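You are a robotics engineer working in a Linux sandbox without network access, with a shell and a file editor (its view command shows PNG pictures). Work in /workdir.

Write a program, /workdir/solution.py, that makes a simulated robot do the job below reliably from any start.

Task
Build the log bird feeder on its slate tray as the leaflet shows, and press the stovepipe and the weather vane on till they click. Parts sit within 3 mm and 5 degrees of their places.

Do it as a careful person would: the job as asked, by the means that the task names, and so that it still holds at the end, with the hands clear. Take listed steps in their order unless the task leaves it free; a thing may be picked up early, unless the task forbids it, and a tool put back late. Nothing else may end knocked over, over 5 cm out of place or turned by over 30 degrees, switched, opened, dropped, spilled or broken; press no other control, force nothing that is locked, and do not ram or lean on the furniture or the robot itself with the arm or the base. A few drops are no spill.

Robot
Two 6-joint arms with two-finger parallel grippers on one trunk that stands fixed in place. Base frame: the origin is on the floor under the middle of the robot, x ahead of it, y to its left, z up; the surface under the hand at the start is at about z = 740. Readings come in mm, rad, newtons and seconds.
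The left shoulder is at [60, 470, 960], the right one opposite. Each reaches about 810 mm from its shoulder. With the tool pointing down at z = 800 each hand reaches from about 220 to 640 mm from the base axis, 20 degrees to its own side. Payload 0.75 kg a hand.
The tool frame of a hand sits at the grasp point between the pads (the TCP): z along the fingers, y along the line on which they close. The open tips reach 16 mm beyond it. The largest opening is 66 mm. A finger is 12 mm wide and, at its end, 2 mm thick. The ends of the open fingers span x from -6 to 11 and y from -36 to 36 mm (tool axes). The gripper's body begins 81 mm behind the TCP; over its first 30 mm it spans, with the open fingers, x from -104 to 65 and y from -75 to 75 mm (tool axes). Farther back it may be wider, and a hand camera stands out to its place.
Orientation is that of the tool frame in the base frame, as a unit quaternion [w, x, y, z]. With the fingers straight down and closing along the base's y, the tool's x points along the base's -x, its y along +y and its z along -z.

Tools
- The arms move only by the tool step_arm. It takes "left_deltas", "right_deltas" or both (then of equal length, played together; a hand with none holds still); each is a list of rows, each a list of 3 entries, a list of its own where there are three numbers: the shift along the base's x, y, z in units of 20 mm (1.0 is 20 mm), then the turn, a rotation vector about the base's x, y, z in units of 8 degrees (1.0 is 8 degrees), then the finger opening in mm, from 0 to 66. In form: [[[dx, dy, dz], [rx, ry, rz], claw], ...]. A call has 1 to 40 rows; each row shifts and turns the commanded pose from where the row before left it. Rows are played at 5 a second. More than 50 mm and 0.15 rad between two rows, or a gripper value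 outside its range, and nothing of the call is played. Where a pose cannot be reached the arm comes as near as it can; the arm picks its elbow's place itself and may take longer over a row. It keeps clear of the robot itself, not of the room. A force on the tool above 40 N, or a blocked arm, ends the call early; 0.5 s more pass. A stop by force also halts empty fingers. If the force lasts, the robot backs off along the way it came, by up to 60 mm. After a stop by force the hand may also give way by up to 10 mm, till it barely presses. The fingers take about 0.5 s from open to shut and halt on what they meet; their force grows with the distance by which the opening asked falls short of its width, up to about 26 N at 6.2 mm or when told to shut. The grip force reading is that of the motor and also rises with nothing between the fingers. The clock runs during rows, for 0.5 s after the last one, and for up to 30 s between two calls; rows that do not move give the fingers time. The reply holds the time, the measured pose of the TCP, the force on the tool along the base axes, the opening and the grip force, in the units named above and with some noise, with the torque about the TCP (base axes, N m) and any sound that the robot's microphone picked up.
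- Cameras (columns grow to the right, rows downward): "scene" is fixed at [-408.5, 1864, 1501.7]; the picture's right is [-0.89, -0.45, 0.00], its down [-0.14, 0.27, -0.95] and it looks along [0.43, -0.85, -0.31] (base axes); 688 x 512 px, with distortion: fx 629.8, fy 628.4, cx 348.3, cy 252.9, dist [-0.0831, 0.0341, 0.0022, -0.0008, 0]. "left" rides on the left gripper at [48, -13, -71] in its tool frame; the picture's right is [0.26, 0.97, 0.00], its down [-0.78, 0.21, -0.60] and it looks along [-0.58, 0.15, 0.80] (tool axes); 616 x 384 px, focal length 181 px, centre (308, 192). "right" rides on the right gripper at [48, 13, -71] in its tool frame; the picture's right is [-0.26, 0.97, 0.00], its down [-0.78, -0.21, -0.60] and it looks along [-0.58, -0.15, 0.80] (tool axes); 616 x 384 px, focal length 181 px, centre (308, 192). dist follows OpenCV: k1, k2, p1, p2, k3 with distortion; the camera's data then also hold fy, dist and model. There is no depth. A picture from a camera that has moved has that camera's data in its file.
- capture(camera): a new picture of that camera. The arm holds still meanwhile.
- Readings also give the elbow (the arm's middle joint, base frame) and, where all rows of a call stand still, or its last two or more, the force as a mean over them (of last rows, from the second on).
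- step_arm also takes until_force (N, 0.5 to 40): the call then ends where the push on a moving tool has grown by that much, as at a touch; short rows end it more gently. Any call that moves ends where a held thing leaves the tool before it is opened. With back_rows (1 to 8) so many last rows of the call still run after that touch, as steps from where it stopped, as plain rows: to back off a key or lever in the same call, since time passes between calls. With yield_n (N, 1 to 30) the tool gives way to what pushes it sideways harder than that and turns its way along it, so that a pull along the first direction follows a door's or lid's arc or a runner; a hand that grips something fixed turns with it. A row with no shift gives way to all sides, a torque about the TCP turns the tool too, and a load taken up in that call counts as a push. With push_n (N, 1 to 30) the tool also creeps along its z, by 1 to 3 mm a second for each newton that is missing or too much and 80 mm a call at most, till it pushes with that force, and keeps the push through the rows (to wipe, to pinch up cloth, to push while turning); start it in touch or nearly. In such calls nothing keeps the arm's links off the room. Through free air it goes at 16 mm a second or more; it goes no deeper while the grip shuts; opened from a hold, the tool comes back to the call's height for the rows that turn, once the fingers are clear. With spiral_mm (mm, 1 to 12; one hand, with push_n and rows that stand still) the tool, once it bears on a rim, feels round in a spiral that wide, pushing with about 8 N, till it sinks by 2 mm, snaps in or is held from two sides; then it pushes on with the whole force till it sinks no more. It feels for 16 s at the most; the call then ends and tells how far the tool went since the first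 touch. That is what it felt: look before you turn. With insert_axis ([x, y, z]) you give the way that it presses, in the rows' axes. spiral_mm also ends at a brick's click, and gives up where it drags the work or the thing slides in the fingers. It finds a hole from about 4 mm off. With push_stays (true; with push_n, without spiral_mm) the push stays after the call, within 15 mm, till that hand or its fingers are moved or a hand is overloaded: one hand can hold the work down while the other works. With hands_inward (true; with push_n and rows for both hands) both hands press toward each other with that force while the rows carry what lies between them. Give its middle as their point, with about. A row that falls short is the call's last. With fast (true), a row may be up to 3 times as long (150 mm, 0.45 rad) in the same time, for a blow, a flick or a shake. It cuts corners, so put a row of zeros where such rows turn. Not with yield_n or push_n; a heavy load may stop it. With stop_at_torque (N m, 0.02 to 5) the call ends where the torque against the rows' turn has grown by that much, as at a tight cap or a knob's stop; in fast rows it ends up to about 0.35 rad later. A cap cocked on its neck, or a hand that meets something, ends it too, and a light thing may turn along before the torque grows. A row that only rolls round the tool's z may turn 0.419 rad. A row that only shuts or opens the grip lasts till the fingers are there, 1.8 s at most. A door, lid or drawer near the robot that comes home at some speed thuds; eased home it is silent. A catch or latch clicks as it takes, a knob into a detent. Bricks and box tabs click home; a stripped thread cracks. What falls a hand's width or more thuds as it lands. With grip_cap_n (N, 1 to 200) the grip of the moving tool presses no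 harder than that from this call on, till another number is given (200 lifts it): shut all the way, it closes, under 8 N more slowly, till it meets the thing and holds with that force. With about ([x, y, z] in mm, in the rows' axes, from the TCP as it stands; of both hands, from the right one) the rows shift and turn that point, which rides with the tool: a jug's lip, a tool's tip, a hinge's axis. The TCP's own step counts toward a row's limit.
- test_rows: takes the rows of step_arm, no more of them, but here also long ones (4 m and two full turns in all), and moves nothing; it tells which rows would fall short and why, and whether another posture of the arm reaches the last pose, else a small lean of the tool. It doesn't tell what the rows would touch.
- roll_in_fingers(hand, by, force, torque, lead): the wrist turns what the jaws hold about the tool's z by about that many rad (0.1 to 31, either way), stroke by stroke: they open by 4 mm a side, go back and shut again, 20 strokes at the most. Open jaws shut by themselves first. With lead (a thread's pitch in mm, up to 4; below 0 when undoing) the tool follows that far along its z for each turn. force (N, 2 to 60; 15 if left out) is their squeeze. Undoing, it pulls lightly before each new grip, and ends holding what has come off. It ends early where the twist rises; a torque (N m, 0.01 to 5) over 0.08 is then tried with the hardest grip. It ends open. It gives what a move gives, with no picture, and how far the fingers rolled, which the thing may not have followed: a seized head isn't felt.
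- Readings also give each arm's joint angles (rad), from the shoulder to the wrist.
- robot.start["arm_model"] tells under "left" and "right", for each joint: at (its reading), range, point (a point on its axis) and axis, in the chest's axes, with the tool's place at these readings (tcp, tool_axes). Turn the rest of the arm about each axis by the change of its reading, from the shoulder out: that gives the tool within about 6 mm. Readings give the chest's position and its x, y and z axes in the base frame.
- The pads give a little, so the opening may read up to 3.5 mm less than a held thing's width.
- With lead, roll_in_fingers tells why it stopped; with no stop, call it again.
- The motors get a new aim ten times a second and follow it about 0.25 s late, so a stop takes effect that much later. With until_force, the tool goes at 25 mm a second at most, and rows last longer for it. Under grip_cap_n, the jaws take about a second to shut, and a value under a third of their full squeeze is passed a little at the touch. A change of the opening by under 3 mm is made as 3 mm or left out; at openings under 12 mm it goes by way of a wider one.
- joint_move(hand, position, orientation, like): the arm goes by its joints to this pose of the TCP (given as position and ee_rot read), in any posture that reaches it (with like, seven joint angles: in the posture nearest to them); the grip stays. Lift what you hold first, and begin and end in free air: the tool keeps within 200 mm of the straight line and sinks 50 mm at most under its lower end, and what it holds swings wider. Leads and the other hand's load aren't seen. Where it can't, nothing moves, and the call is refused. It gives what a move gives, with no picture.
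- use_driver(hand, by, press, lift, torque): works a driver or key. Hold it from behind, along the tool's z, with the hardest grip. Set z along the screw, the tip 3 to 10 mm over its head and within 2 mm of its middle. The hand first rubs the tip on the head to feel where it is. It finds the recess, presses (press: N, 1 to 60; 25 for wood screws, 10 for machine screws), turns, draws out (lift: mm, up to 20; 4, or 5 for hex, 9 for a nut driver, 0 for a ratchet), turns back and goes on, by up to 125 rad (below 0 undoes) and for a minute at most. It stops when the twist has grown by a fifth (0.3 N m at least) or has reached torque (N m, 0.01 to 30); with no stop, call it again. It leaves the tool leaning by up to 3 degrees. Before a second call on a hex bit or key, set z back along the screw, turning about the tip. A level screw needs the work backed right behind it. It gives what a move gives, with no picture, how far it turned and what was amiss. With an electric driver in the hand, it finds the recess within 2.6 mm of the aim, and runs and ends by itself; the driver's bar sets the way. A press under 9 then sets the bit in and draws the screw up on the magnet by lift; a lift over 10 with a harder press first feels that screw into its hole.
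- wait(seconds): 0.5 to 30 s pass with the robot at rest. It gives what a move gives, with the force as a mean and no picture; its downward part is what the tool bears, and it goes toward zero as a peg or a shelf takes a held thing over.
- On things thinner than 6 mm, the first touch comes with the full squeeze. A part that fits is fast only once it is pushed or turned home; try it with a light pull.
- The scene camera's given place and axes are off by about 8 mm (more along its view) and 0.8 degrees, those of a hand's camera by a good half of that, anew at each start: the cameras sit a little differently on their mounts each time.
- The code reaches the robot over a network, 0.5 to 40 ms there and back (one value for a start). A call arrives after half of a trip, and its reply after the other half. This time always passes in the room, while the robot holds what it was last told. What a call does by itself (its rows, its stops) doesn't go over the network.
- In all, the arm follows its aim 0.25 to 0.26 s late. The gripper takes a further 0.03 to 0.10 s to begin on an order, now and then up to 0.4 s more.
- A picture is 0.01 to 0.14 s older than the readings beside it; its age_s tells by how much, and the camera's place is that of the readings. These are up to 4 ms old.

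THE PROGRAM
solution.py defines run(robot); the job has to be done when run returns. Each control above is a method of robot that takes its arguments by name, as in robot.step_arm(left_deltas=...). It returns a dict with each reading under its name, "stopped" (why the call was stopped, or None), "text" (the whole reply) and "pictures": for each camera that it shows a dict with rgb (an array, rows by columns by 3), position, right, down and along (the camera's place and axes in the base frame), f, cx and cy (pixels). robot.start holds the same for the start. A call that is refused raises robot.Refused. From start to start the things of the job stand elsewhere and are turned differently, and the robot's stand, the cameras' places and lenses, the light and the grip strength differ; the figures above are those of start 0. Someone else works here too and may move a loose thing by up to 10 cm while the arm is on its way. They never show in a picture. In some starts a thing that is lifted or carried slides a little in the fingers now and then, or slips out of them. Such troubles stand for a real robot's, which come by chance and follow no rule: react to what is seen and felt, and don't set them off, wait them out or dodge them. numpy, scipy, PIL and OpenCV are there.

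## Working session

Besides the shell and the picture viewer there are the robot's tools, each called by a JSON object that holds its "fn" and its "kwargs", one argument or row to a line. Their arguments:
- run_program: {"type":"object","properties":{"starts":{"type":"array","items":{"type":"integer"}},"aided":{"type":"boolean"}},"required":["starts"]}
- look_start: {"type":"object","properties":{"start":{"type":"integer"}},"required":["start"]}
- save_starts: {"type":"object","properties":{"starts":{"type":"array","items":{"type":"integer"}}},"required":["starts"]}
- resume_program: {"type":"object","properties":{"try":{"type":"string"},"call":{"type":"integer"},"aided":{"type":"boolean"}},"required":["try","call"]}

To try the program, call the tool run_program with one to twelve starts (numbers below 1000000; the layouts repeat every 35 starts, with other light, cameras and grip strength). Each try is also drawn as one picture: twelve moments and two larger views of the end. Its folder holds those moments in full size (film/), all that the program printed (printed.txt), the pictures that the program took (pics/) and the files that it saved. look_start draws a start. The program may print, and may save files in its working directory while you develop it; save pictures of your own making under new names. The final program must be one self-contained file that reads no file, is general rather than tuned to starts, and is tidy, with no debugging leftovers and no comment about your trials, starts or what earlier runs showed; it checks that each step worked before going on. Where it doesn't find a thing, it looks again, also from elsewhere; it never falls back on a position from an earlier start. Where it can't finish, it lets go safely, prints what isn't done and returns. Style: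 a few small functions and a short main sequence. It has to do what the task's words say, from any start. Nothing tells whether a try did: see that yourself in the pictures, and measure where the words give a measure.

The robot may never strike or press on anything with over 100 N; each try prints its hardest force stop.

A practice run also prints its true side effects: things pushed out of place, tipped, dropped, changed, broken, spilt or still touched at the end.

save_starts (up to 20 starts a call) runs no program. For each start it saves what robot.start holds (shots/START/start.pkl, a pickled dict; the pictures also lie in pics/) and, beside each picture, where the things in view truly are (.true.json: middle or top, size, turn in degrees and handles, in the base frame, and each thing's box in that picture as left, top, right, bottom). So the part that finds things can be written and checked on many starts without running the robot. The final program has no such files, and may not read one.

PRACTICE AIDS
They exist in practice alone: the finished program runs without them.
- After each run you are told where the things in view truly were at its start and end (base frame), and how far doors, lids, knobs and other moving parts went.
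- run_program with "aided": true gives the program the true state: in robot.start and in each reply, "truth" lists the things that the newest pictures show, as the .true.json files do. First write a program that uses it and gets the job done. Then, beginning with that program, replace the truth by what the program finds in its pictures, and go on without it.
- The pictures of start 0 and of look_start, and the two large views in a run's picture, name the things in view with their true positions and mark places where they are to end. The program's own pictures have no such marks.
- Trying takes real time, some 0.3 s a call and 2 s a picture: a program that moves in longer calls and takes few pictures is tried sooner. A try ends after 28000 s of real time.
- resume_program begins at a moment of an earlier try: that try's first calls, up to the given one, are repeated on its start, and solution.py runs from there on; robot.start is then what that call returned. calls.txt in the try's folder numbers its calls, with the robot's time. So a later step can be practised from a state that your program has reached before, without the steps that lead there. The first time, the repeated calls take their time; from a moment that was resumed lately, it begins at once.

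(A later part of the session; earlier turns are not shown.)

View /tmp/a.png

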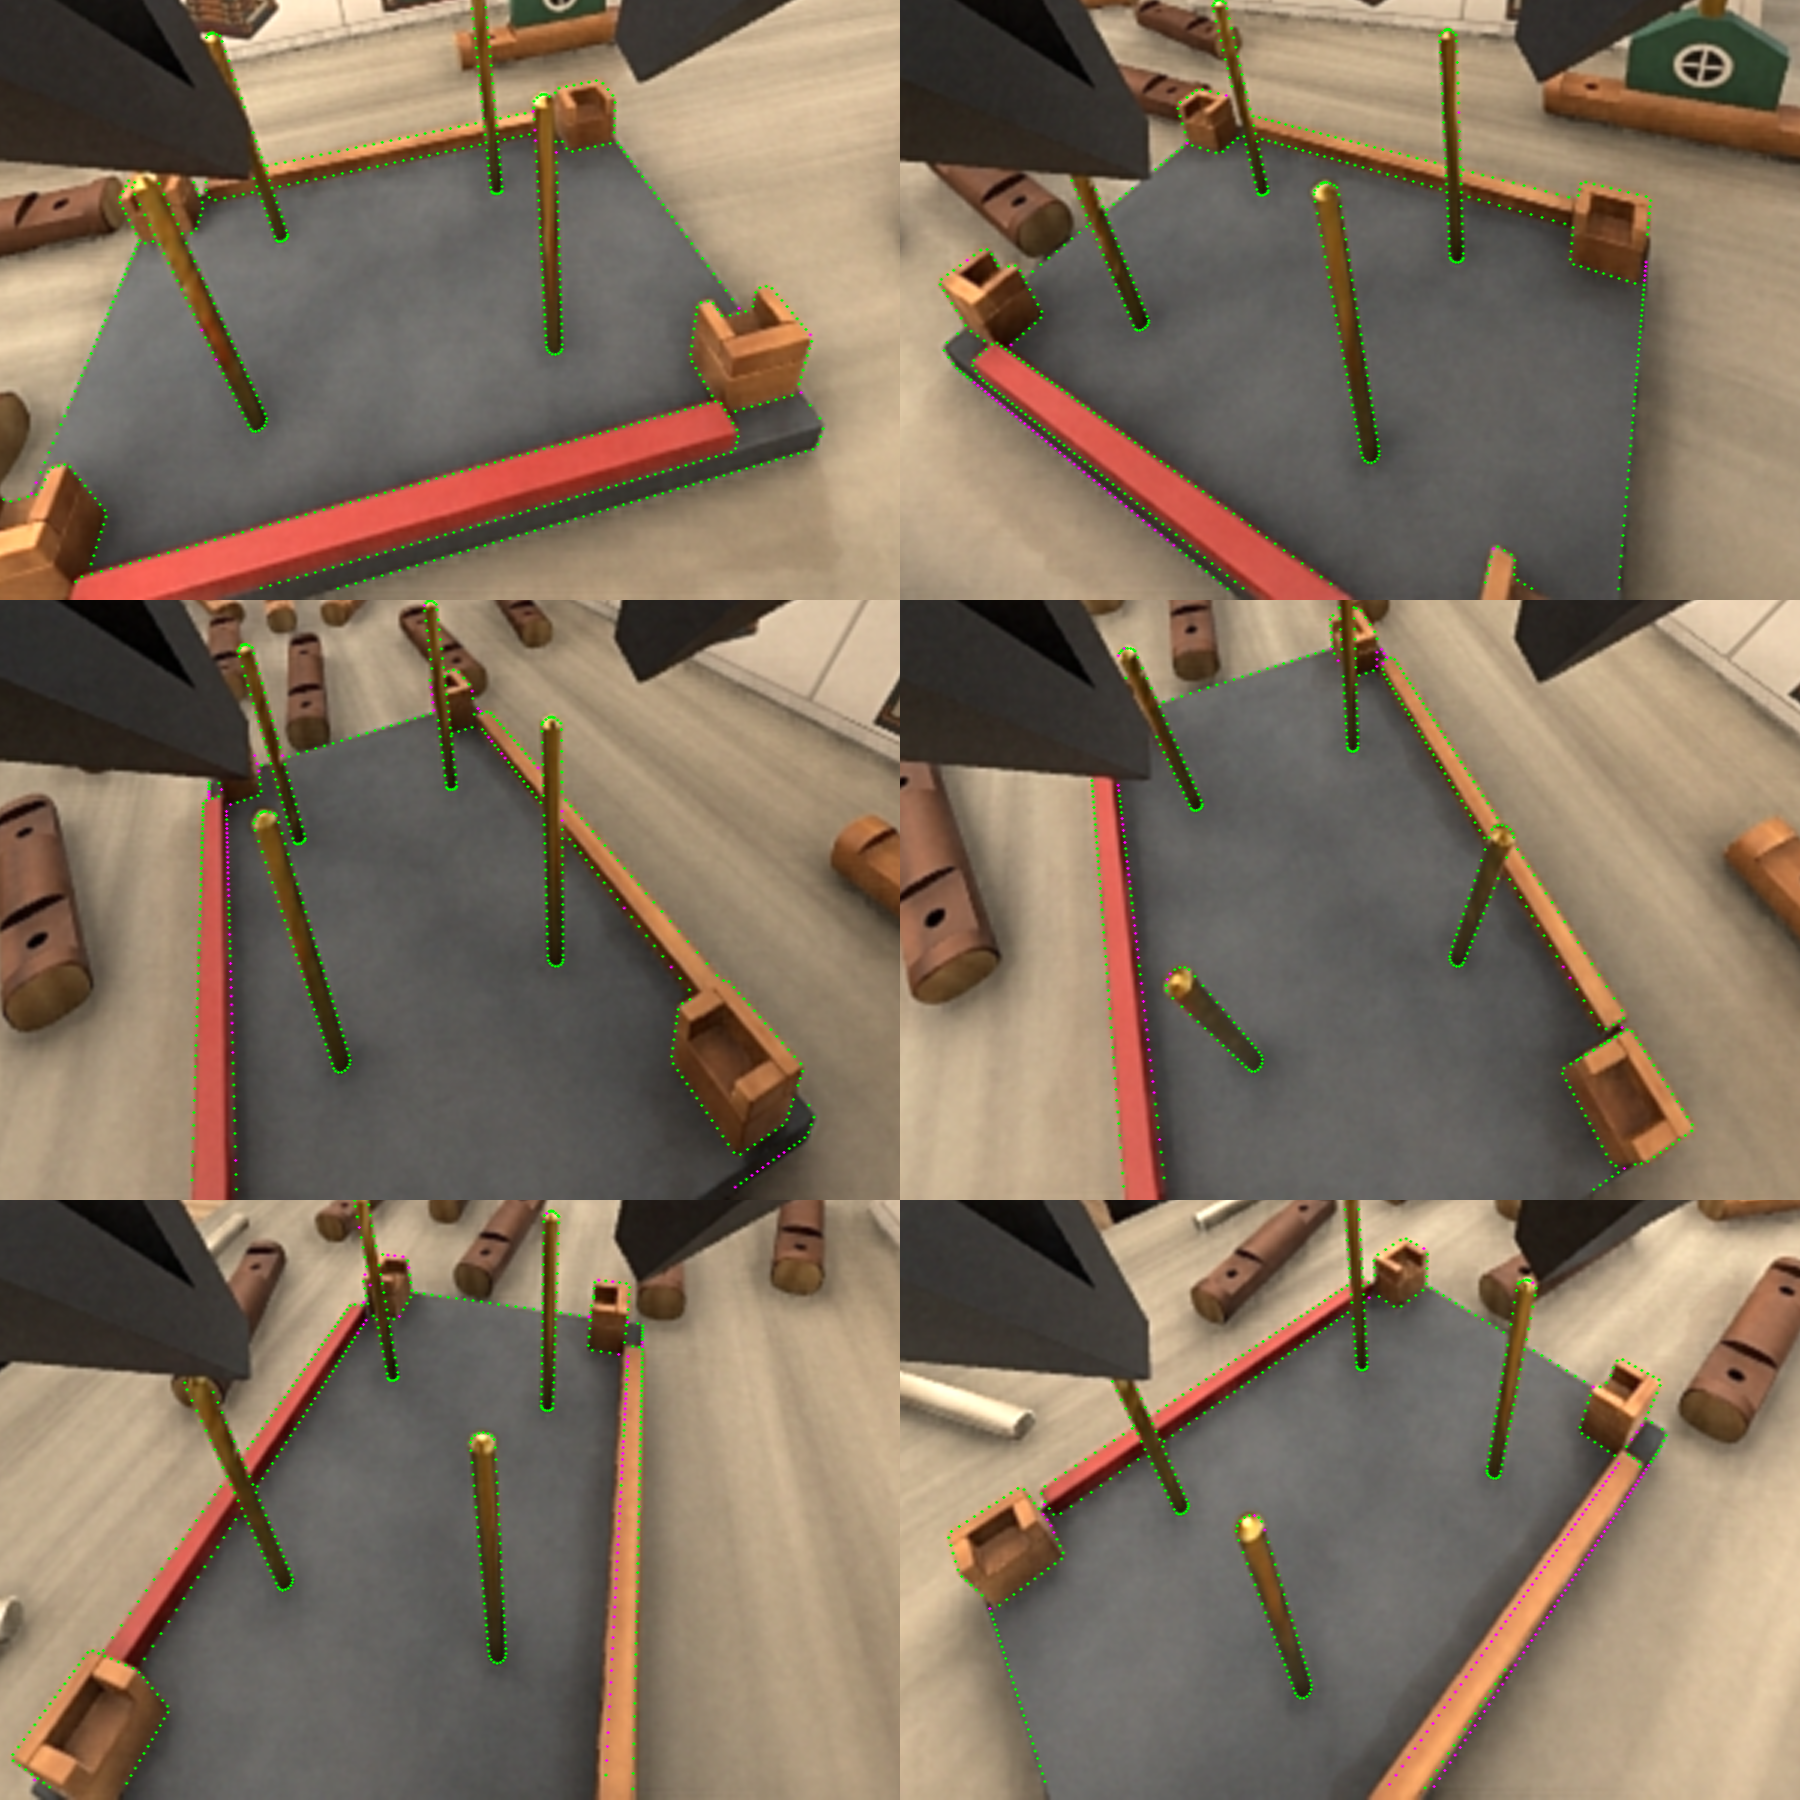

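```bash
cd /workdir; ls; ls dev dev/src runs; cat dev/src/00_head.py dev/src/10_geometry.py dev/src/20_vision.py
```

```text
dev
pics
runs
shots
solution.py
start0
dev:
__pycache__
cal_tray.py
calib.py
col.py
fing.py
grid.py
lib0.py
maps.py
show.py
src

dev/src:
00_head.py
10_geometry.py
20_vision.py

runs:
002_start1
004_start0
005_start0
006_start15
008_start190
009_start190
import cv2
import numpy as np
from numpy.linalg import inv, norm
from scipy.spatial import ConvexHull
from scipy.spatial.transform import Rotation

# Ranges of log(red / green), log(blue / green) and log(green), each relative to the table's colour.
COLOURS = {
    'table': [(-0.08, 0.06), (-0.08, 0.10), (-1.6, 0.8)],
    'pine': [(0.15, 0.55), (-0.70, -0.18), (-1.6, 0.5)],
    'walnut': [(0.15, 0.50), (-0.30, 0.02), (-2.0, 0.0)],
    'grain': [(0.03, 0.25), (-0.50, -0.10), (-1.8, 0.0)],
    'birch': [(-0.08, 0.06), (-0.12, 0.10), (-0.8, 1.0)],
    'slate': [(-0.22, -0.06), (0.10, 0.28), (-1.8, 0.0)],
    'red': [(0.45, 1.30), (-0.20, 0.18), (-2.2, -0.1)],
    'green': [(-0.80, -0.22), (-0.25, 0.15), (-2.2, 0.1)],
    'brass': [(-0.05, 0.45), (-1.30, -0.15), (-1.8, 0.9)],
    'copper': [(0.28, 1.00), (-1.20, -0.25), (-1.8, 0.6)],
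    'black': [(-0.22, 0.02), (0.00, 0.28), (-3.5, -0.5)],
    'hole': [(-0.20, 0.50), (-0.60, 0.25), (-4.0, -1.0)],
    'finger': [(-0.22, 0.02), (0.00, 0.28), (-3.5, -0.6)],
}
MATERIAL = {name: index for index, name in enumerate(COLOURS)}
PALETTE = np.array(list(COLOURS.values()), np.float32)
# ---------------------------------------------------------------- poses

X, Y, Z = np.eye(3)
DOWNWARD = np.diag([-1.0, 1.0, -1.0])


def pose(position=(0, 0, 0), rotation=np.eye(3)):
    result = np.eye(4)
    result[:3, :3], result[:3, 3] = rotation, position
    return result


def turn(vector):
    """The rotation matrix of a rotation vector."""
    return cv2.Rodrigues(np.array(vector, float))[0]


def spin(axis, degrees):
    return turn(axis * np.radians(degrees))


def turn_vector(rotation):
    return Rotation.from_matrix(rotation).as_rotvec()


def shifted(frame, offset):
    return pose(offset) @ frame


def moved(frame, points):
    return points @ frame[:3, :3].T + frame[:3, 3]


def unit(vectors):
    return vectors / (norm(vectors, axis=-1, keepdims=True) + 1e-12)


def heading(frame):
    """The direction of a frame's x axis on the table, in degrees."""
    return np.degrees(np.arctan2(frame[1, 0], frame[0, 0]))


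# ---------------------------------------------------------------- shapes

class Shape:
    """A rigid thing made of convex solids, each given as (material, corner points)."""

    def __init__(self, solids):
        self.materials = np.array([MATERIAL[name] for name, _ in solids])
        self.corners = np.vstack([points for _, points in solids])
        self.middles = np.array([np.mean(points, axis=0) for _, points in solids])
        planes, ends, sides, owners, first = [], [], [], [], 0
        for index, (_, points) in enumerate(solids):
            hull = ConvexHull(points)
            planes.append(np.unique(hull.equations.round(5) + 0.0, axis=0))
            normals = hull.equations[:, :3]
            for face, corner in np.argwhere(hull.neighbors > np.arange(len(normals))[:, None]):
                pair = normals[[face, hull.neighbors[face, corner]]]
                if pair[0] @ pair[1] < 0.9999:
                    ends.append(first + np.delete(hull.simplices[face], corner))
                    sides.append(pair)
                    owners.append(index)
            first += len(points)
        self.ends, self.sides, self.owners = np.array(ends), np.array(sides), np.array(owners)
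        self.planes = np.vstack(planes).astype(np.float32)
        self.starts = np.cumsum([0] + [len(group) for group in planes[:-1]])
        self.low, self.high = self.corners.min(axis=0), self.corners.max(axis=0)
        self.outlines = [np.array(points, float) for _, points in solids]

    def hit(self, eye, rays):
        """How far along each ray from the eye the shape is met, and the material there."""
        depth, material = np.full(len(rays), np.inf), np.zeros(len(rays), int)
        with np.errstate(all='ignore'):
            slabs = (np.array([self.low, self.high]) - eye)[:, None] / rays
            near = slabs.min(axis=0).max(axis=1) <= slabs.max(axis=0).min(axis=1)
            if near.any():
                slope = rays[near].astype(np.float32) @ self.planes[:, :3].T
                reach = -(self.planes @ np.append(eye, 1).astype(np.float32)) / slope
                enter = np.maximum.reduceat(np.where(slope < 0, reach, -np.inf), self.starts, axis=1)
                leave = np.minimum.reduceat(np.where(slope >= 0, reach, np.inf), self.starts, axis=1)
                enter[(enter > leave) | (enter < 0)] = np.inf
                depth[near], material[near] = enter.min(axis=1), self.materials[enter.argmin(axis=1)]
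        return depth, material


def box(x, y, z):
    return np.array([(a, b, c) for a in x for b in y for c in z], float)


def both(half):
    return -half, half


def lathe(profile, x=0.0, y=0.0, sides=16):
    """The points of a solid of revolution about an upright axis, from (z, radius) pairs."""
    angles = np.arange(sides) * 2 * np.pi / sides
    return np.array([(x + r * np.cos(a), y + r * np.sin(a), z) for z, r in profile for a in angles])


def rod(profile, squareness, sides=24):
    """The points of a rod along x with a rounded square section, from (x, half width) pairs."""
    angles = np.arange(sides) * 2 * np.pi / sides
    ring = np.column_stack([np.cos(angles), np.sin(angles)])
    ring /= norm(ring, squareness, axis=1, keepdims=True)
    return np.array([(x, *(half * point)) for x, half in profile for point in ring])


def plate(outline, thickness):
    """The points of a flat plate in the x-z plane."""
    return np.array([(x, y, z) for x, z in outline for y in both(thickness / 2)], float)


def disc(x, z, radius):
    return 'hole', lathe([(z - 0.05, radius), (z + 0.05, radius)], x)
# ---------------------------------------------------------------- seeing

class View:
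    """One picture of a hand camera, with the camera's pose as far as it is known."""

    def __init__(self, picture, camera, white, hand=()):
        self.rgb = cv2.GaussianBlur(picture['rgb'].astype(np.float32), (0, 0), 0.6)
        self.camera, self.white, self.hand = camera, white, hand
        self.focal, self.centre = picture['f'], np.array([picture['cx'], picture['cy']]) - 0.5

    def pixels(self, points):
        local = moved(inv(self.camera), points)
        return self.centre + self.focal * local[..., :2] / np.maximum(local[..., 2:], 1.0)

    def rays(self, pixels):
        flat = (pixels - self.centre) / self.focal
        return np.concatenate([flat, np.ones_like(flat[..., :1])], axis=-1) @ self.camera[:3, :3].T

    def on_level(self, pixels, height):
        rays, eye = self.rays(pixels), self.camera[:3, 3]
        return eye + rays * (height - eye[2]) / np.minimum(rays[..., 2:], -1e-3)

    def inside(self, pixels, margin=3):
        return np.all((pixels > margin) & (pixels < np.array(self.rgb.shape[1::-1]) - 1 - margin), axis=-1)

    def colours(self, pixels):
        return cv2.remap(self.rgb, pixels.astype(np.float32), None, cv2.INTER_CUBIC, borderMode=cv2.BORDER_REPLICATE)

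    def likeness(self, colours, material):
        """From 0 to 1: how well colours suit a material, judged against the table's colour."""
        red, green, blue = np.moveaxis(np.log((np.maximum(colours, 0) + 4) / (self.white + 4)), -1, 0)
        seen = np.stack([red - green, blue - green, green], axis=-1)
        beyond = np.maximum(PALETTE[material, :, 0] - seen, seen - PALETTE[material, :, 1]).clip(0)
        return np.exp(-0.5 * np.sum((beyond / (0.05, 0.05, 0.2)) ** 2, axis=-1))

    def cast(self, pixels, things):
        """For each pixel: the depth, material and index of the first of the things (or the hand) on its ray."""
        rays, eye = self.rays(pixels), self.camera[:3, 3]
        depth, material, which = np.full(len(rays), np.inf), np.zeros(len(rays), int), np.full(len(rays), -1)
        for index, (shape, frame) in enumerate([*things, *((s, self.camera @ f) for s, f in self.hand)]):
            there, stuff = shape.hit((eye - frame[:3, 3]) @ frame[:3, :3], rays @ frame[:3, :3])
            nearer = there < depth
            depth[nearer], material[nearer], which[nearer] = there[nearer], stuff[nearer], index
        return depth, material, which


def outline(view, shape, frame, spacing):
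    """Points on the silhouettes of a shape's solids, with their outward normals in the picture and materials."""
    eye = moved(inv(frame), view.camera[:3, 3])
    ends = shape.corners[shape.ends]
    facing = np.einsum('ijk,ik->ij', shape.sides, eye - ends[:, 0]) > 0
    edges = np.flatnonzero(facing[:, 0] != facing[:, 1])
    length = norm(np.diff(view.pixels(moved(frame, ends[edges])), axis=1)[:, 0], axis=1)
    count = np.ceil(length.clip(0.1, 400) / spacing).astype(int)
    share = ((np.arange(count.sum()) - np.repeat(np.cumsum(count) - count, count) + 0.5) / np.repeat(count, count))[:, None]
    weight = np.repeat(np.minimum(length / count / spacing, 1), count)
    edges = np.repeat(edges, count)
    start, end, owner = ends[edges, 0], ends[edges, 1], shape.owners[edges]
    across = np.cross(start - eye, end - eye)
    across *= -np.sign(np.sum(across * (shape.middles[owner] - eye), axis=1, keepdims=True))
    normals = unit((across @ frame[:3, :3].T @ view.camera[:3, :3])[:, :2])
    return moved(frame, start + share * (end - start)), normals, shape.materials[owner], weight, shape.ends[edges], share


def visible_edges(view, things, others, spacing):
    """The outline points of things at which the picture should show a change of material."""
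    parts = [outline(view, shape, frame, spacing) for shape, frame in things]
    owner = np.repeat(np.arange(len(parts)), [len(part[0]) for part in parts])
    points, normals, inner, weight, ends, share = (np.concatenate(column) for column in zip(*parts))
    pixels, distance = view.pixels(points), moved(inv(view.camera), points)[:, 2]
    keep = view.inside(pixels) & (distance > 15)
    points, normals, inner, weight, owner, pixels, distance, ends, share = (
        array[keep] for array in (points, normals, inner, weight, owner, pixels, distance, ends, share))
    probes = np.concatenate([pixels + normals * step for step in (-1.0, 0.15, 2.0)])
    depth, material, which = (array.reshape(3, -1) for array in view.cast(probes, [*things, *others]))
    outer = material[2]
    keep = (which[0] == owner) & (material[0] == inner) & (depth[1] > distance - 0.8) & (material[1] == outer)
    keep &= (outer != inner) & (outer != MATERIAL['finger'])
    return points[keep], normals[keep], inner[keep], outer[keep], weight[keep], owner[keep], ends[keep], share[keep]


def edge_strengths(view, pixels, normals, inner, outer, reach):
    """Along each normal: where the picture has edges, and how well each suits the two materials."""
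    steps = np.arange(-reach - 2.0, reach + 2.1, 0.5)
    line = pixels[:, None] + normals[:, None] * steps[:, None]
    along = normals[:, None, ::-1] * (1, -1)
    colours = (view.colours(line + 0.7 * along) + view.colours(line - 0.7 * along)) / 2
    slope = norm(colours[:, 2:] - colours[:, :-2], axis=2)
    before, here, after = slope[:, 2:-4], slope[:, 3:-3], slope[:, 4:-2]
    peak = (here > before) & (here >= after)
    offsets = steps[4:-4] + np.where(peak, 0.25 * (after - before) / (2 * here - before - after + 1e-6), 0)
    within, without = colours[:, 1:-7], colours[:, 7:-1]
    suits = view.likeness(within, inner[:, None]) * (0.25 + 0.75 * view.likeness(without, outer[:, None]))
    contrast = here / (norm(colours[:, 4:-4], axis=2) + 20)
    return offsets, peak * suits * contrast / (contrast + 0.05)


def align(view, things, others, pivot, spread, reaches=(8, 4, 2, 2), spacing=3.0):
    """Move things as one body till their outlines lie on the picture's edges.

    The motion is about the frame pivot; spread gives its expected size along and about that frame's axes
    (mm, degrees). Returns the motion and the share of the outline that was found.
    """
    stiffness = np.diag(1 / np.concatenate([spread[:3], np.radians(spread[3:])]) ** 2)
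    twist, motion, found = np.zeros(6), np.eye(4), 0.0
    for reach in reaches:
        points, normals, inner, outer, weight, *_ = visible_edges(
            view, [(shape, motion @ frame) for shape, frame in things], others, spacing * (1 + (reach > 4)))
        if len(points) < 8:
            return motion, 0.0
        pixels, local = view.pixels(points), moved(inv(motion @ pivot), points)
        offsets, strength = edge_strengths(view, pixels, normals, inner, outer, reach)
        rows = np.arange(len(points))
        for width in np.geomspace(reach, max(reach / 5, 0.7), 6):
            seen = moved(inv(view.camera) @ motion @ pivot, local)
            error = offsets - np.sum((view.pixels(moved(motion @ pivot, local)) - pixels) * normals, axis=1)[:, None]
            trust = strength / (1 + (error / width) ** 2) ** 2
            best = trust.argmax(axis=1)
            error, trust = error[rows, best], trust[rows, best] * weight
            pull = np.column_stack([normals, -np.sum(normals * seen[:, :2], axis=1) / seen[:, 2]])
            pull = pull * view.focal / seen[:, 2:] @ view.camera[:3, :3].T @ pivot[:3, :3]
            jacobian = np.hstack([pull, np.cross(local @ turn(twist[3:]).T, pull)])
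            weighted = jacobian.T * trust / width ** 2
            twist += np.linalg.solve(weighted @ jacobian + stiffness, weighted @ error - stiffness @ twist)
            motion = pivot @ pose(twist[:3], turn(twist[3:])) @ inv(pivot)
        found = np.sum(weight * (strength[rows, best] > 0.12) * (abs(error) < 1.2)) / weight.sum()
    return motion, found
```

```bash
cd /workdir; cat dev/lib0.py dev/calib.py dev/cal_tray.py; cat solution.py
```

```text
import numpy as np, pickle, os, time
from scipy.spatial.transform import Rotation as Rot
def quatR(q): return Rot.from_quat([q[1],q[2],q[3],q[0]]).as_matrix()
DOWN=np.diag([-1.,1,-1])
def Rz(d): return Rot.from_euler('z',d,degrees=True).as_matrix()
def Ry(d): return Rot.from_euler('y',d,degrees=True).as_matrix()
def Rx(d): return Rot.from_euler('x',d,degrees=True).as_matrix()
LOG=[]
class Arm:
    def __init__(s,robot,side):
        s.robot=robot;s.side=side;s.r=robot.start
        s.p=np.array(s.r[side+'_position']);s.R=quatR(s.r[side+'_ee_rot']);s.g=66
    def go(s,p,R,g=None,step=30,still=2,**kw):
        if g is not None:s.g=g
        d=np.array(p,float)-s.p; w=Rot.from_matrix(R@s.R.T).as_rotvec()
        n=int(max(1,np.ceil(np.linalg.norm(d)/step),np.ceil(np.linalg.norm(w)/0.12)))
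        rows=[[list(d/n/20),list(np.degrees(w)/n/8),s.g]]*n+[[[0,0,0],[0,0,0],s.g]]*still
        t=time.time()
        s.r=s.robot.step_arm(**{s.side+'_deltas':rows},**kw)
        s.p=np.array(p,float);s.R=R
        print('go',s.side,np.round(p,1),'err',np.round(np.array(s.r[s.side+'_position'])-s.p,1),np.round(np.degrees(Rot.from_matrix(quatR(s.r[s.side+'_ee_rot'])@R.T).as_rotvec()),2),s.r['stopped'],s.r[s.side+'_force'],s.r[s.side+'_finger_gap'],round(time.time()-t,2))
        return s.r
    def shot(s,tag=''):
        r=s.robot.capture(camera=s.side)
        LOG.append(dict(tag=tag,side=s.side,pic=r['pictures'][s.side],read=s.r,truth=r.get('truth'),cmd=(s.p,s.R)))
        return r
    def look(s,target,dist,az,el,tag='',off=12):
        # el: angle of the view from the vertical; az: heading of the view
        R=Rz(az)@Ry(off-el)@DOWN
        v=Rz(az)@Ry(-el)@np.array([0,0,-1.])
        cam=np.array(target)-v*dist
        p=cam-R@np.array([48,-13 if s.side=='left' else 13,-71])
        s.go(p,R)
        return s.shot(tag)
def save(): pickle.dump(LOG,open('log.pkl','wb'))

SH={'left':np.array([60,470,960.]),'right':np.array([60,-470,960.])}
L1,L2,L3,OFF=305.84,300.0,199.72,0.19607
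def rz(a): c,s=np.cos(a),np.sin(a);return np.array([[c,-s,0],[s,c,0],[0,0,1]])
def ry(a): c,s=np.cos(a),np.sin(a);return np.array([[c,0,s],[0,1,0],[-s,0,c]])
def fk(side,q):
    A=rz(q[0])@ry(q[1]+OFF);B=rz(q[0])@ry(q[1]+q[2]);R=B@rz(q[3])@ry(q[4])@rz(q[5])
    return SH[side]+L1*A[:,2]+L2*B[:,2]+L3*R[:,2],R
def ik(side,p,R):
    w=np.array(p)-L3*R[:,2]-SH[side];d=np.linalg.norm(w)
    c=(d*d-L1*L1-L2*L2)/(2*L1*L2)
    if abs(c)>1: return None
    e=np.arccos(c);q1=np.arctan2(w[1],w[0])
    a=np.arctan2(np.hypot(w[0],w[1]),w[2])-np.arctan2(L2*np.sin(e),L1+L2*np.cos(e))
    M=(rz(q1)@ry(a+e)).T@R
    return np.array([q1,a-OFF,e+OFF,np.arctan2(M[1,2],M[0,2]),np.arccos(M[2,2]),np.arctan2(M[2,1],-M[2,0])])
def rawq(side,r):
    q=np.array(r[side+'_joint angles'])[[0,1,3,4,5,6]]
    return q*np.array([-1,1,1,-1,1,-1]) if side=='left' else q
def ok(side,p,R):
    q=ik(side,p,R)
    return q is not None and q[1]<1.17 and q[2]>0.45 and 0.25<q[4]<2.1 and abs(q[5])<2.9 and abs(q[3])<2.5
def lookpose(side,target,dist,az,el,off=12):
    R=Rz(az)@Ry(off-el)@DOWN
    v=Rz(az)@Ry(-el)@np.array([0,0,-1.])
    cam=np.array(target)-v*dist
    return cam-R@np.array([48,-13 if side=='left' else 13,-71]),R
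def view(A,target,dist,az,el,tag,zmin=800,off=12,via=None):
    p,R=lookpose(A.side,target,dist,az,el,off)
    if not ok(A.side,p,R) or p[2]<zmin: print('skip',tag,az,el,p);return
    if via:
        A.go([A.p[0],A.p[1],max(via,A.p[2])],A.R,still=0)
        A.go([p[0],p[1],max(via,p[2])],R,still=0)
    A.go(p,R);A.shot(tag)

def jgo(A,p,R,g=None,still=2,step=25,**kw):
    if g is not None: A.g=g
    q0=ik(A.side,A.p,A.R);q1=ik(A.side,p,R)
    for n in range(1,39):
        P=[fk(A.side,q0+(q1-q0)*t) for t in np.linspace(0,1,n+1)]
        rows=[[list((b[0]-a[0])/20),list(np.degrees(Rot.from_matrix(b[1]@a[1].T).as_rotvec())/8),A.g] for a,b in zip(P,P[1:])]
        if max(np.linalg.norm(r[0]) for r in rows)<step/20 and max(np.linalg.norm(r[1]) for r in rows)<0.95: break
    A.r=A.robot.step_arm(**{A.side+'_deltas':rows+[[[0,0,0],[0,0,0],A.g]]*still},**kw)
    A.p=np.array(p,float);A.R=R
    s=A
    print('go',s.side,np.round(p,1),'err',np.round(np.array(s.r[s.side+'_position'])-s.p,1),np.round(np.degrees(Rot.from_matrix(quatR(s.r[s.side+'_ee_rot'])@R.T).as_rotvec()),2),s.r['stopped'],s.r[s.side+'_force'],s.r[s.side+'_finger_gap'],[k for k in s.r if 'reach' in k or 'sound' in k])
def view(A,target,dist,az,el,tag,zmin=800,off=12,via=None):
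    p,R=lookpose(A.side,target,dist,az,el,off)
    if not ok(A.side,p,R) or p[2]<zmin: print('skip',tag,az,el,p,ik(A.side,p,R));return
    if via:
        up=np.array([p[0],p[1],max(via,p[2])])
        if not ok(A.side,up,R): print('skip',tag,az,el,'via');return
        jgo(A,[A.p[0],A.p[1],max(via,A.p[2])],A.R,still=0)
        jgo(A,up,R,still=0)
    jgo(A,p,R);A.shot(tag)
import pickle,sys
for f in ['00_head','10_geometry','20_vision']: exec(open(f'/workdir/dev/src/{f}.py').read())
np.set_printoptions(precision=2,suppress=True,linewidth=200)
def camof(p):
    R=np.array([p['right'],p['down'],p['along']]).T;u,_,v=np.linalg.svd(R)
    return pose(p['position'],u@v)
MOUNT={s:pose([48.5,13*k,-71],Rotation.from_matrix(np.array([[-0.2565*k,0.9665,0],[-0.7757,-0.206*k,-0.5965],[-0.5766,-0.1528*k,0.8026]]).T).as_matrix()) for s,k in [('right',1),('left',-1)]}
def finger(sign):
    pts=[(x,y,z) for z,x0,x1,y0,y1 in [(16,-5,5,0,1.5),(-40,-22,19,5,22),(-58,-27,23,6,25),(-81,-27,20,6,25)] for x in (x0,x1) for y in (y0,y1)]
    return Shape([('finger',np.array(pts)*(1,sign,1))])
FING={1:finger(1),-1:finger(-1)}
def white_of(p):
    v=View(p,camof(p),None);px=np.stack(np.meshgrid(np.arange(0,616,3),np.arange(0,135,3)),-1)
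    P=v.on_level(px,740);m=(P[...,0]>290)&(P[...,0]<600)&(abs(P[...,1])<450)
    c=v.colours(px)[m];ch=np.log(c[:,0]+4)-np.log(c[:,2]+4)
    k=(abs(ch-0.28)<0.2)&(c[:,1]>np.percentile(c[:,1],40))
    return np.median(c[k],0)
def mkview(l,white,off=(0,0,0)):
    g=l['read'][l['side']+'_finger_gap'];m=inv(shifted(MOUNT[l['side']],off))
    return View(l['pic'],camof(l['pic']),white,[(FING[s],m@pose([0,s*g/2,0])) for s in (1,-1)])
def draw(view,things,others=(),s=3,roi=None,gain=1.5):
    im=cv2.resize(np.clip(view.rgb[...,::-1]*gain,0,255).astype(np.uint8),None,fx=s,fy=s,interpolation=cv2.INTER_CUBIC)
    points,normals,inner,outer,weight,*_=visible_edges(view,things,others,3.0)
    px=view.pixels(points)
    if len(px):
        off,st=edge_strengths(view,px,normals,inner,outer,2)
        good=((st>0.12)&(abs(off)<1.2)).any(1)
        for p,g in zip(px,good): cv2.circle(im,tuple(((p+.5)*s*16-8).astype(int)),14,(0,255,0) if g else (255,0,255),-1,cv2.LINE_AA,4)
    if roi is None: roi=(158,0,458,200)
    return np.ascontiguousarray(im[roi[1]*s:roi[3]*s,roi[0]*s:roi[2]*s][::-1,::-1])
def sheet(ims,cols,path='/tmp/a.png'):
    ims=list(ims)
    while len(ims)%cols: ims.append(ims[0]*0)
    cv2.imwrite(path,np.vstack([np.hstack(ims[i:i+cols]) for i in range(0,len(ims),cols)]))
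def calibrate(views,frames,make,P,free,rounds=(6,4,3,2,2,2),prior=3.0):
    """joint fit of the poses (one a view) and the free dimensions"""
    P=dict(P)
    for reach in rounds:
        shape=Shape(make(P));V0=shape.corners
        dV=[(np.vstack([p for _,p in make({**P,k:P[k]+0.01})])-V0)/0.01 for k in free]
        n=len(free);H=np.eye(n+6*len(views))*1e-6;g=np.zeros(len(H));H[:n,:n]+=np.eye(n)/prior**2;res=[]
        for i,v in enumerate(views):
            m,f=align(v,[(shape,frames[i])],[],frames[i],np.array([10,10,10,3,3,3.]),(reach,));frames[i]=m@frames[i];F=frames[i]
            points,normals,inner,outer,weight,owner,ends,share=visible_edges(v,[(shape,F)],[],2.0)
            off,st=edge_strengths(v,v.pixels(points),normals,inner,outer,reach)
            tr=st/(1+(off/(reach/3))**2)**2;b=tr.argmax(1);r=np.arange(len(b));e=off[r,b];w=tr[r,b]*weight
            seen=moved(inv(v.camera),points);local=moved(inv(F),points)
            pull=np.column_stack([normals,-np.sum(normals*seen[:,:2],1)/seen[:,2]])*v.focal/seen[:,2:]@v.camera[:3,:3].T@F[:3,:3]
            J=np.zeros((len(e),len(H)))
            for k,d in enumerate(dV): J[:,k]=np.sum(pull*(d[ends[:,0]]*(1-share)+d[ends[:,1]]*share),1)
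            J[:,n+6*i:n+6*i+6]=np.hstack([pull,np.cross(local,pull)])
            H+=J.T*w@J;g+=J.T*w@e;res.append((round(f,2),round(np.sqrt(np.sum(w*e*e)/w.sum()),2)))
        x=np.linalg.solve(H,g);sd=np.sqrt(np.diag(inv(H)))*0.4
        for k,d in zip(free,x): P[k]+=d
        for i in range(len(views)): t=x[n+6*i:n+6*i+6];frames[i]=frames[i]@pose(t[:3],turn(t[3:]))
    print([tuple(map(float,r)) for r in res]);print(', '.join(f'{k}={P[k]:.2f}({s:.2f})' for k,s in zip(free,sd)))
    return P
exec(open('/workdir/dev/calib.py').read())
L=pickle.load(open('/workdir/runs/008_start190/log.pkl','rb'))
white=white_of(L[34]['pic']);print(white)
def tray(P):
    t=P['t'];s=[('slate',box(both(P['hx']),both(P['hy']),(-t,0))),
      ('red',box((-P['r0'],-P['r1']),both(P['ry']),(0,P['rz']))),
      ('pine',box((P['b0'],P['b1']),both(P['by']),(0,P['bz'])))]
    for i in (1,-1):
        for j in (1,-1):
            s.append(('brass',lathe([(0,P['pr']),(P['ph'],P['pr']),(P['pt'],P['ptr'])],35*i,45*j)))
            m=np.array([i,j,1]);y0,y1=P['cy']-P['cw'],P['cy']+P['cw']
            s.append(('pine',box((P['c0'],P['c1']),(y0,y1),(0,P['cz0']))*m))
            s.append(('pine',box((P['c1']-P['ce'],P['c1']),(y0,y1),(P['cz0'],P['cz1']))*m))
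            s.append(('pine',box((P['c0'],P['c1']-P['ce']),(y0,y0+P['cs']),(P['cz0'],P['cz1']))*m))
            s.append(('pine',box((P['c0'],P['c1']-P['ce']),(y1-P['cs'],y1),(P['cz0'],P['cz1']))*m))
    return s
P=dict(t=10,hx=75,hy=102,r0=74,r1=66,ry=80,rz=6,b0=68,b1=74,by=80,bz=6,pr=2.5,ph=86,pt=89,ptr=1.0,cy=89,cw=11,c0=48,c1=64,cz0=14,cz1=24,ce=4,cs=4)
if __name__=='__main__':
    ids=list(range(11));views=[mkview(L[i],white,(-5.7,-1.8,5)) for i in ids];frames=[pose([456,-162,750],spin(Z,-2)) for i in ids]
    sh=Shape(tray(P))
    import time;t0=time.time()
    for i,v in enumerate(views):
        m,f=align(v,[(sh,frames[i])],[],frames[i],np.array([10,10,10,3,3,3.]),(20,12,8,4));frames[i]=m@frames[i];print(i,f,frames[i][:3,3],np.degrees(turn_vector(frames[i][:3,:3])))
    print(time.time()-t0)
    P=calibrate(views,frames,tray,P,[k for k in P if k not in('ptr',)],rounds=(8,6,6,4,4,3,3,2,2,2))
    sh=Shape(tray(P));pickle.dump((P,frames),open('/tmp/tray.pkl','wb'))
    sheet([draw(v,[(sh,f)]) for v,f in list(zip(views,frames))[1:7]+list(zip(views,frames))[9:11]][:6],2)
import sys; sys.path.insert(0,'/workdir/dev')
from lib0 import *
def run(robot):
    R=Arm(robot,'right');L=Arm(robot,'left')
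    jgo(R,[330,-200,1060],DOWN)
    for roll,g in [(0,66),(0,24),(90,24),(180,24),(-90,24)]:
        jgo(L,[400,30,900],Rz(-52)@Ry(-65)@DOWN@Rz(roll),g,still=4)
        if (roll,g)==(0,66):
            view(R,[370,70,920],260,40,30,'grip')
        else: R.shot('grip')
        LOG[-1]['other']=L.r
    jgo(L,[300,350,1050],DOWN,66)
    p,Rm=lookpose('right',[456,-162,790],170,60,25)
    print(p,ik('right',p,Rm))
    jgo(R,p,Rm,24,still=4);R.shot('step')
    q0=ik('right',p,Rm);u=q0.copy()
    def setq(u,still=1):
        jgo(R,*fk('right',u),still=still)
        q=ik('right',R.r['right_position'],quatR(R.r['right_ee_rot']))
        print('  u',np.round((u-q0)*1000,1),'q',np.round((rawq('right',R.r)-q0)*1000,1))
        R.shot('step');LOG[-1]['u']=u.copy()
    for k in [0.02,0.04,0.045,0.05,0.052,0.054,0.05,0.04,0.03,0.02,0.01,0,-0.01,-0.02,-0.022,-0.024,-0.03,-0.02,-0.01,0,0.01,0.02,0.03]:
        setq(q0+k*np.array([1,-1,1,1,1,1]))
    for t in [1,3,10]:
        R.r=robot.wait(seconds=t);print(np.round((rawq('right',R.r)-q0)*1000,1));R.shot('step')
    save()
```

View /workdir/start0/pics/000_scene.png

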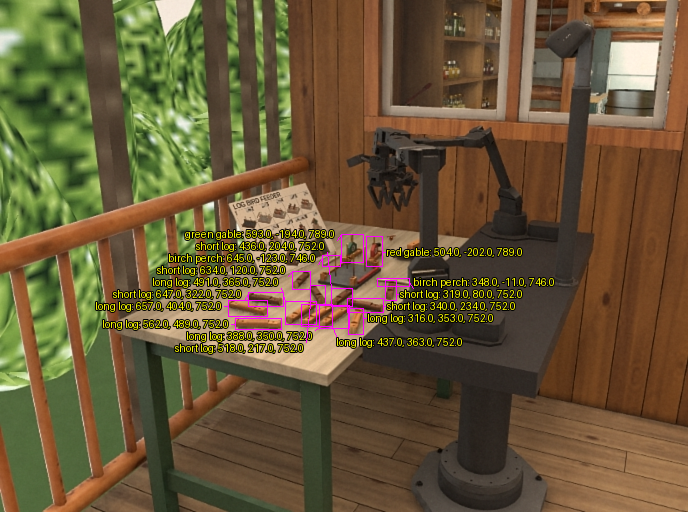

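```bash
cd /workdir; cat dev/show.py; python -c "
import cv2
im=cv2.imread('runs/004_start0/pics/006_right.png')
im=cv2.resize(im[0:200,130:490][::-1,::-1],None,fx=4,fy=4,interpolation=cv2.INTER_CUBIC)
cv2.imwrite('/tmp/a.png',im)
"; ls runs/004_start0/pics runs/005_start0/pics | head -80
```

```text
import pickle,cv2,numpy as np,sys
# show.py log idx,idx.. x0 y0 x1 y1 scale cols  (coordinates of the raw picture; shown turned by 180)
L=pickle.load(open(sys.argv[1],'rb'));ids=[int(i) for i in sys.argv[2].split(',')]
x0,y0,x1,y1=map(int,sys.argv[3:7]);s=float(sys.argv[7]);cols=int(sys.argv[8])
ims=[]
for i in ids:
    a=L[i]['pic']['rgb'][y0:y1,x0:x1,::-1][::-1,::-1]
    a=cv2.resize(a,None,fx=s,fy=s,interpolation=cv2.INTER_CUBIC);cv2.putText(a,str(i),(5,20),0,.7,(0,255,255),2);ims.append(a)
while len(ims)%cols: ims.append(ims[0]*0)
cv2.imwrite('/tmp/a.png',np.vstack([np.hstack(ims[i:i+cols]) for i in range(0,len(ims),cols)]))
runs/004_start0/pics:
000_left.json
000_left.png
000_right.json
000_right.png
000_scene.json
000_scene.png
003_right.json
003_right.png
006_right.json
006_right.png
008_right.json
008_right.png
010_right.json
010_right.png
011_scene.json
011_scene.png

runs/005_start0/pics:
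000_left.json
000_left.png
000_right.json
000_right.png
000_scene.json
000_scene.png
003_right.json
003_right.png
006_right.json
006_right.png
008_right.json
008_right.png
```

View /tmp/a.png

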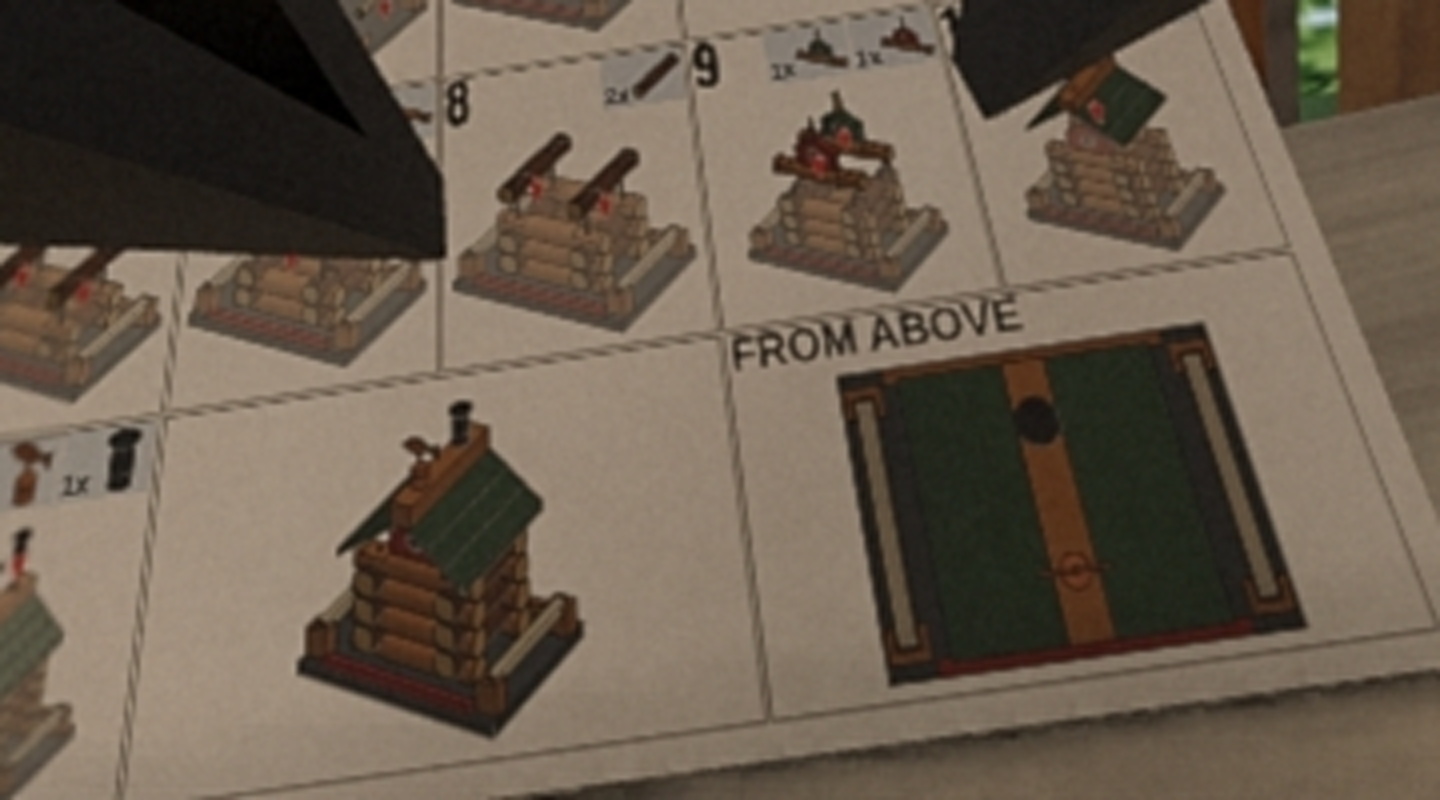

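```bash
cd /workdir; python -c "
import cv2,numpy as np
im=cv2.imread('runs/004_start0/pics/006_right.png')[0:200,130:490][::-1,::-1]
a=cv2.resize(im[95:135,90:130],None,fx=14,fy=14,interpolation=cv2.INTER_LANCZOS4)
b=cv2.resize(im[122:162,250:290],None,fx=14,fy=14,interpolation=cv2.INTER_LANCZOS4)
cv2.imwrite('/tmp/a.png',np.clip(np.hstack([a,b])*1.6,0,255).astype(np.uint8))
"; python dev/show.py runs/008_start190/log.pkl 22,23,24,25,26,27,28,16,17 228 0 388 130 3 3; cp /tmp/a.png /tmp/b.png; python -c "
import cv2,numpy as np
im=cv2.imread('/workdir/runs/004_start0/pics/006_right.png')[0:200,130:490][::-1,::-1]
a=cv2.resize(im[95:135,90:130],None,fx=14,fy=14,interpolation=cv2.INTER_LANCZOS4)
b=cv2.resize(im[122:162,250:290],None,fx=14,fy=14,interpolation=cv2.INTER_LANCZOS4)
cv2.imwrite('/tmp/a.png',np.clip(np.hstack([a,b])*1.6,0,255).astype(np.uint8))
"
```

```text
(no output)
```

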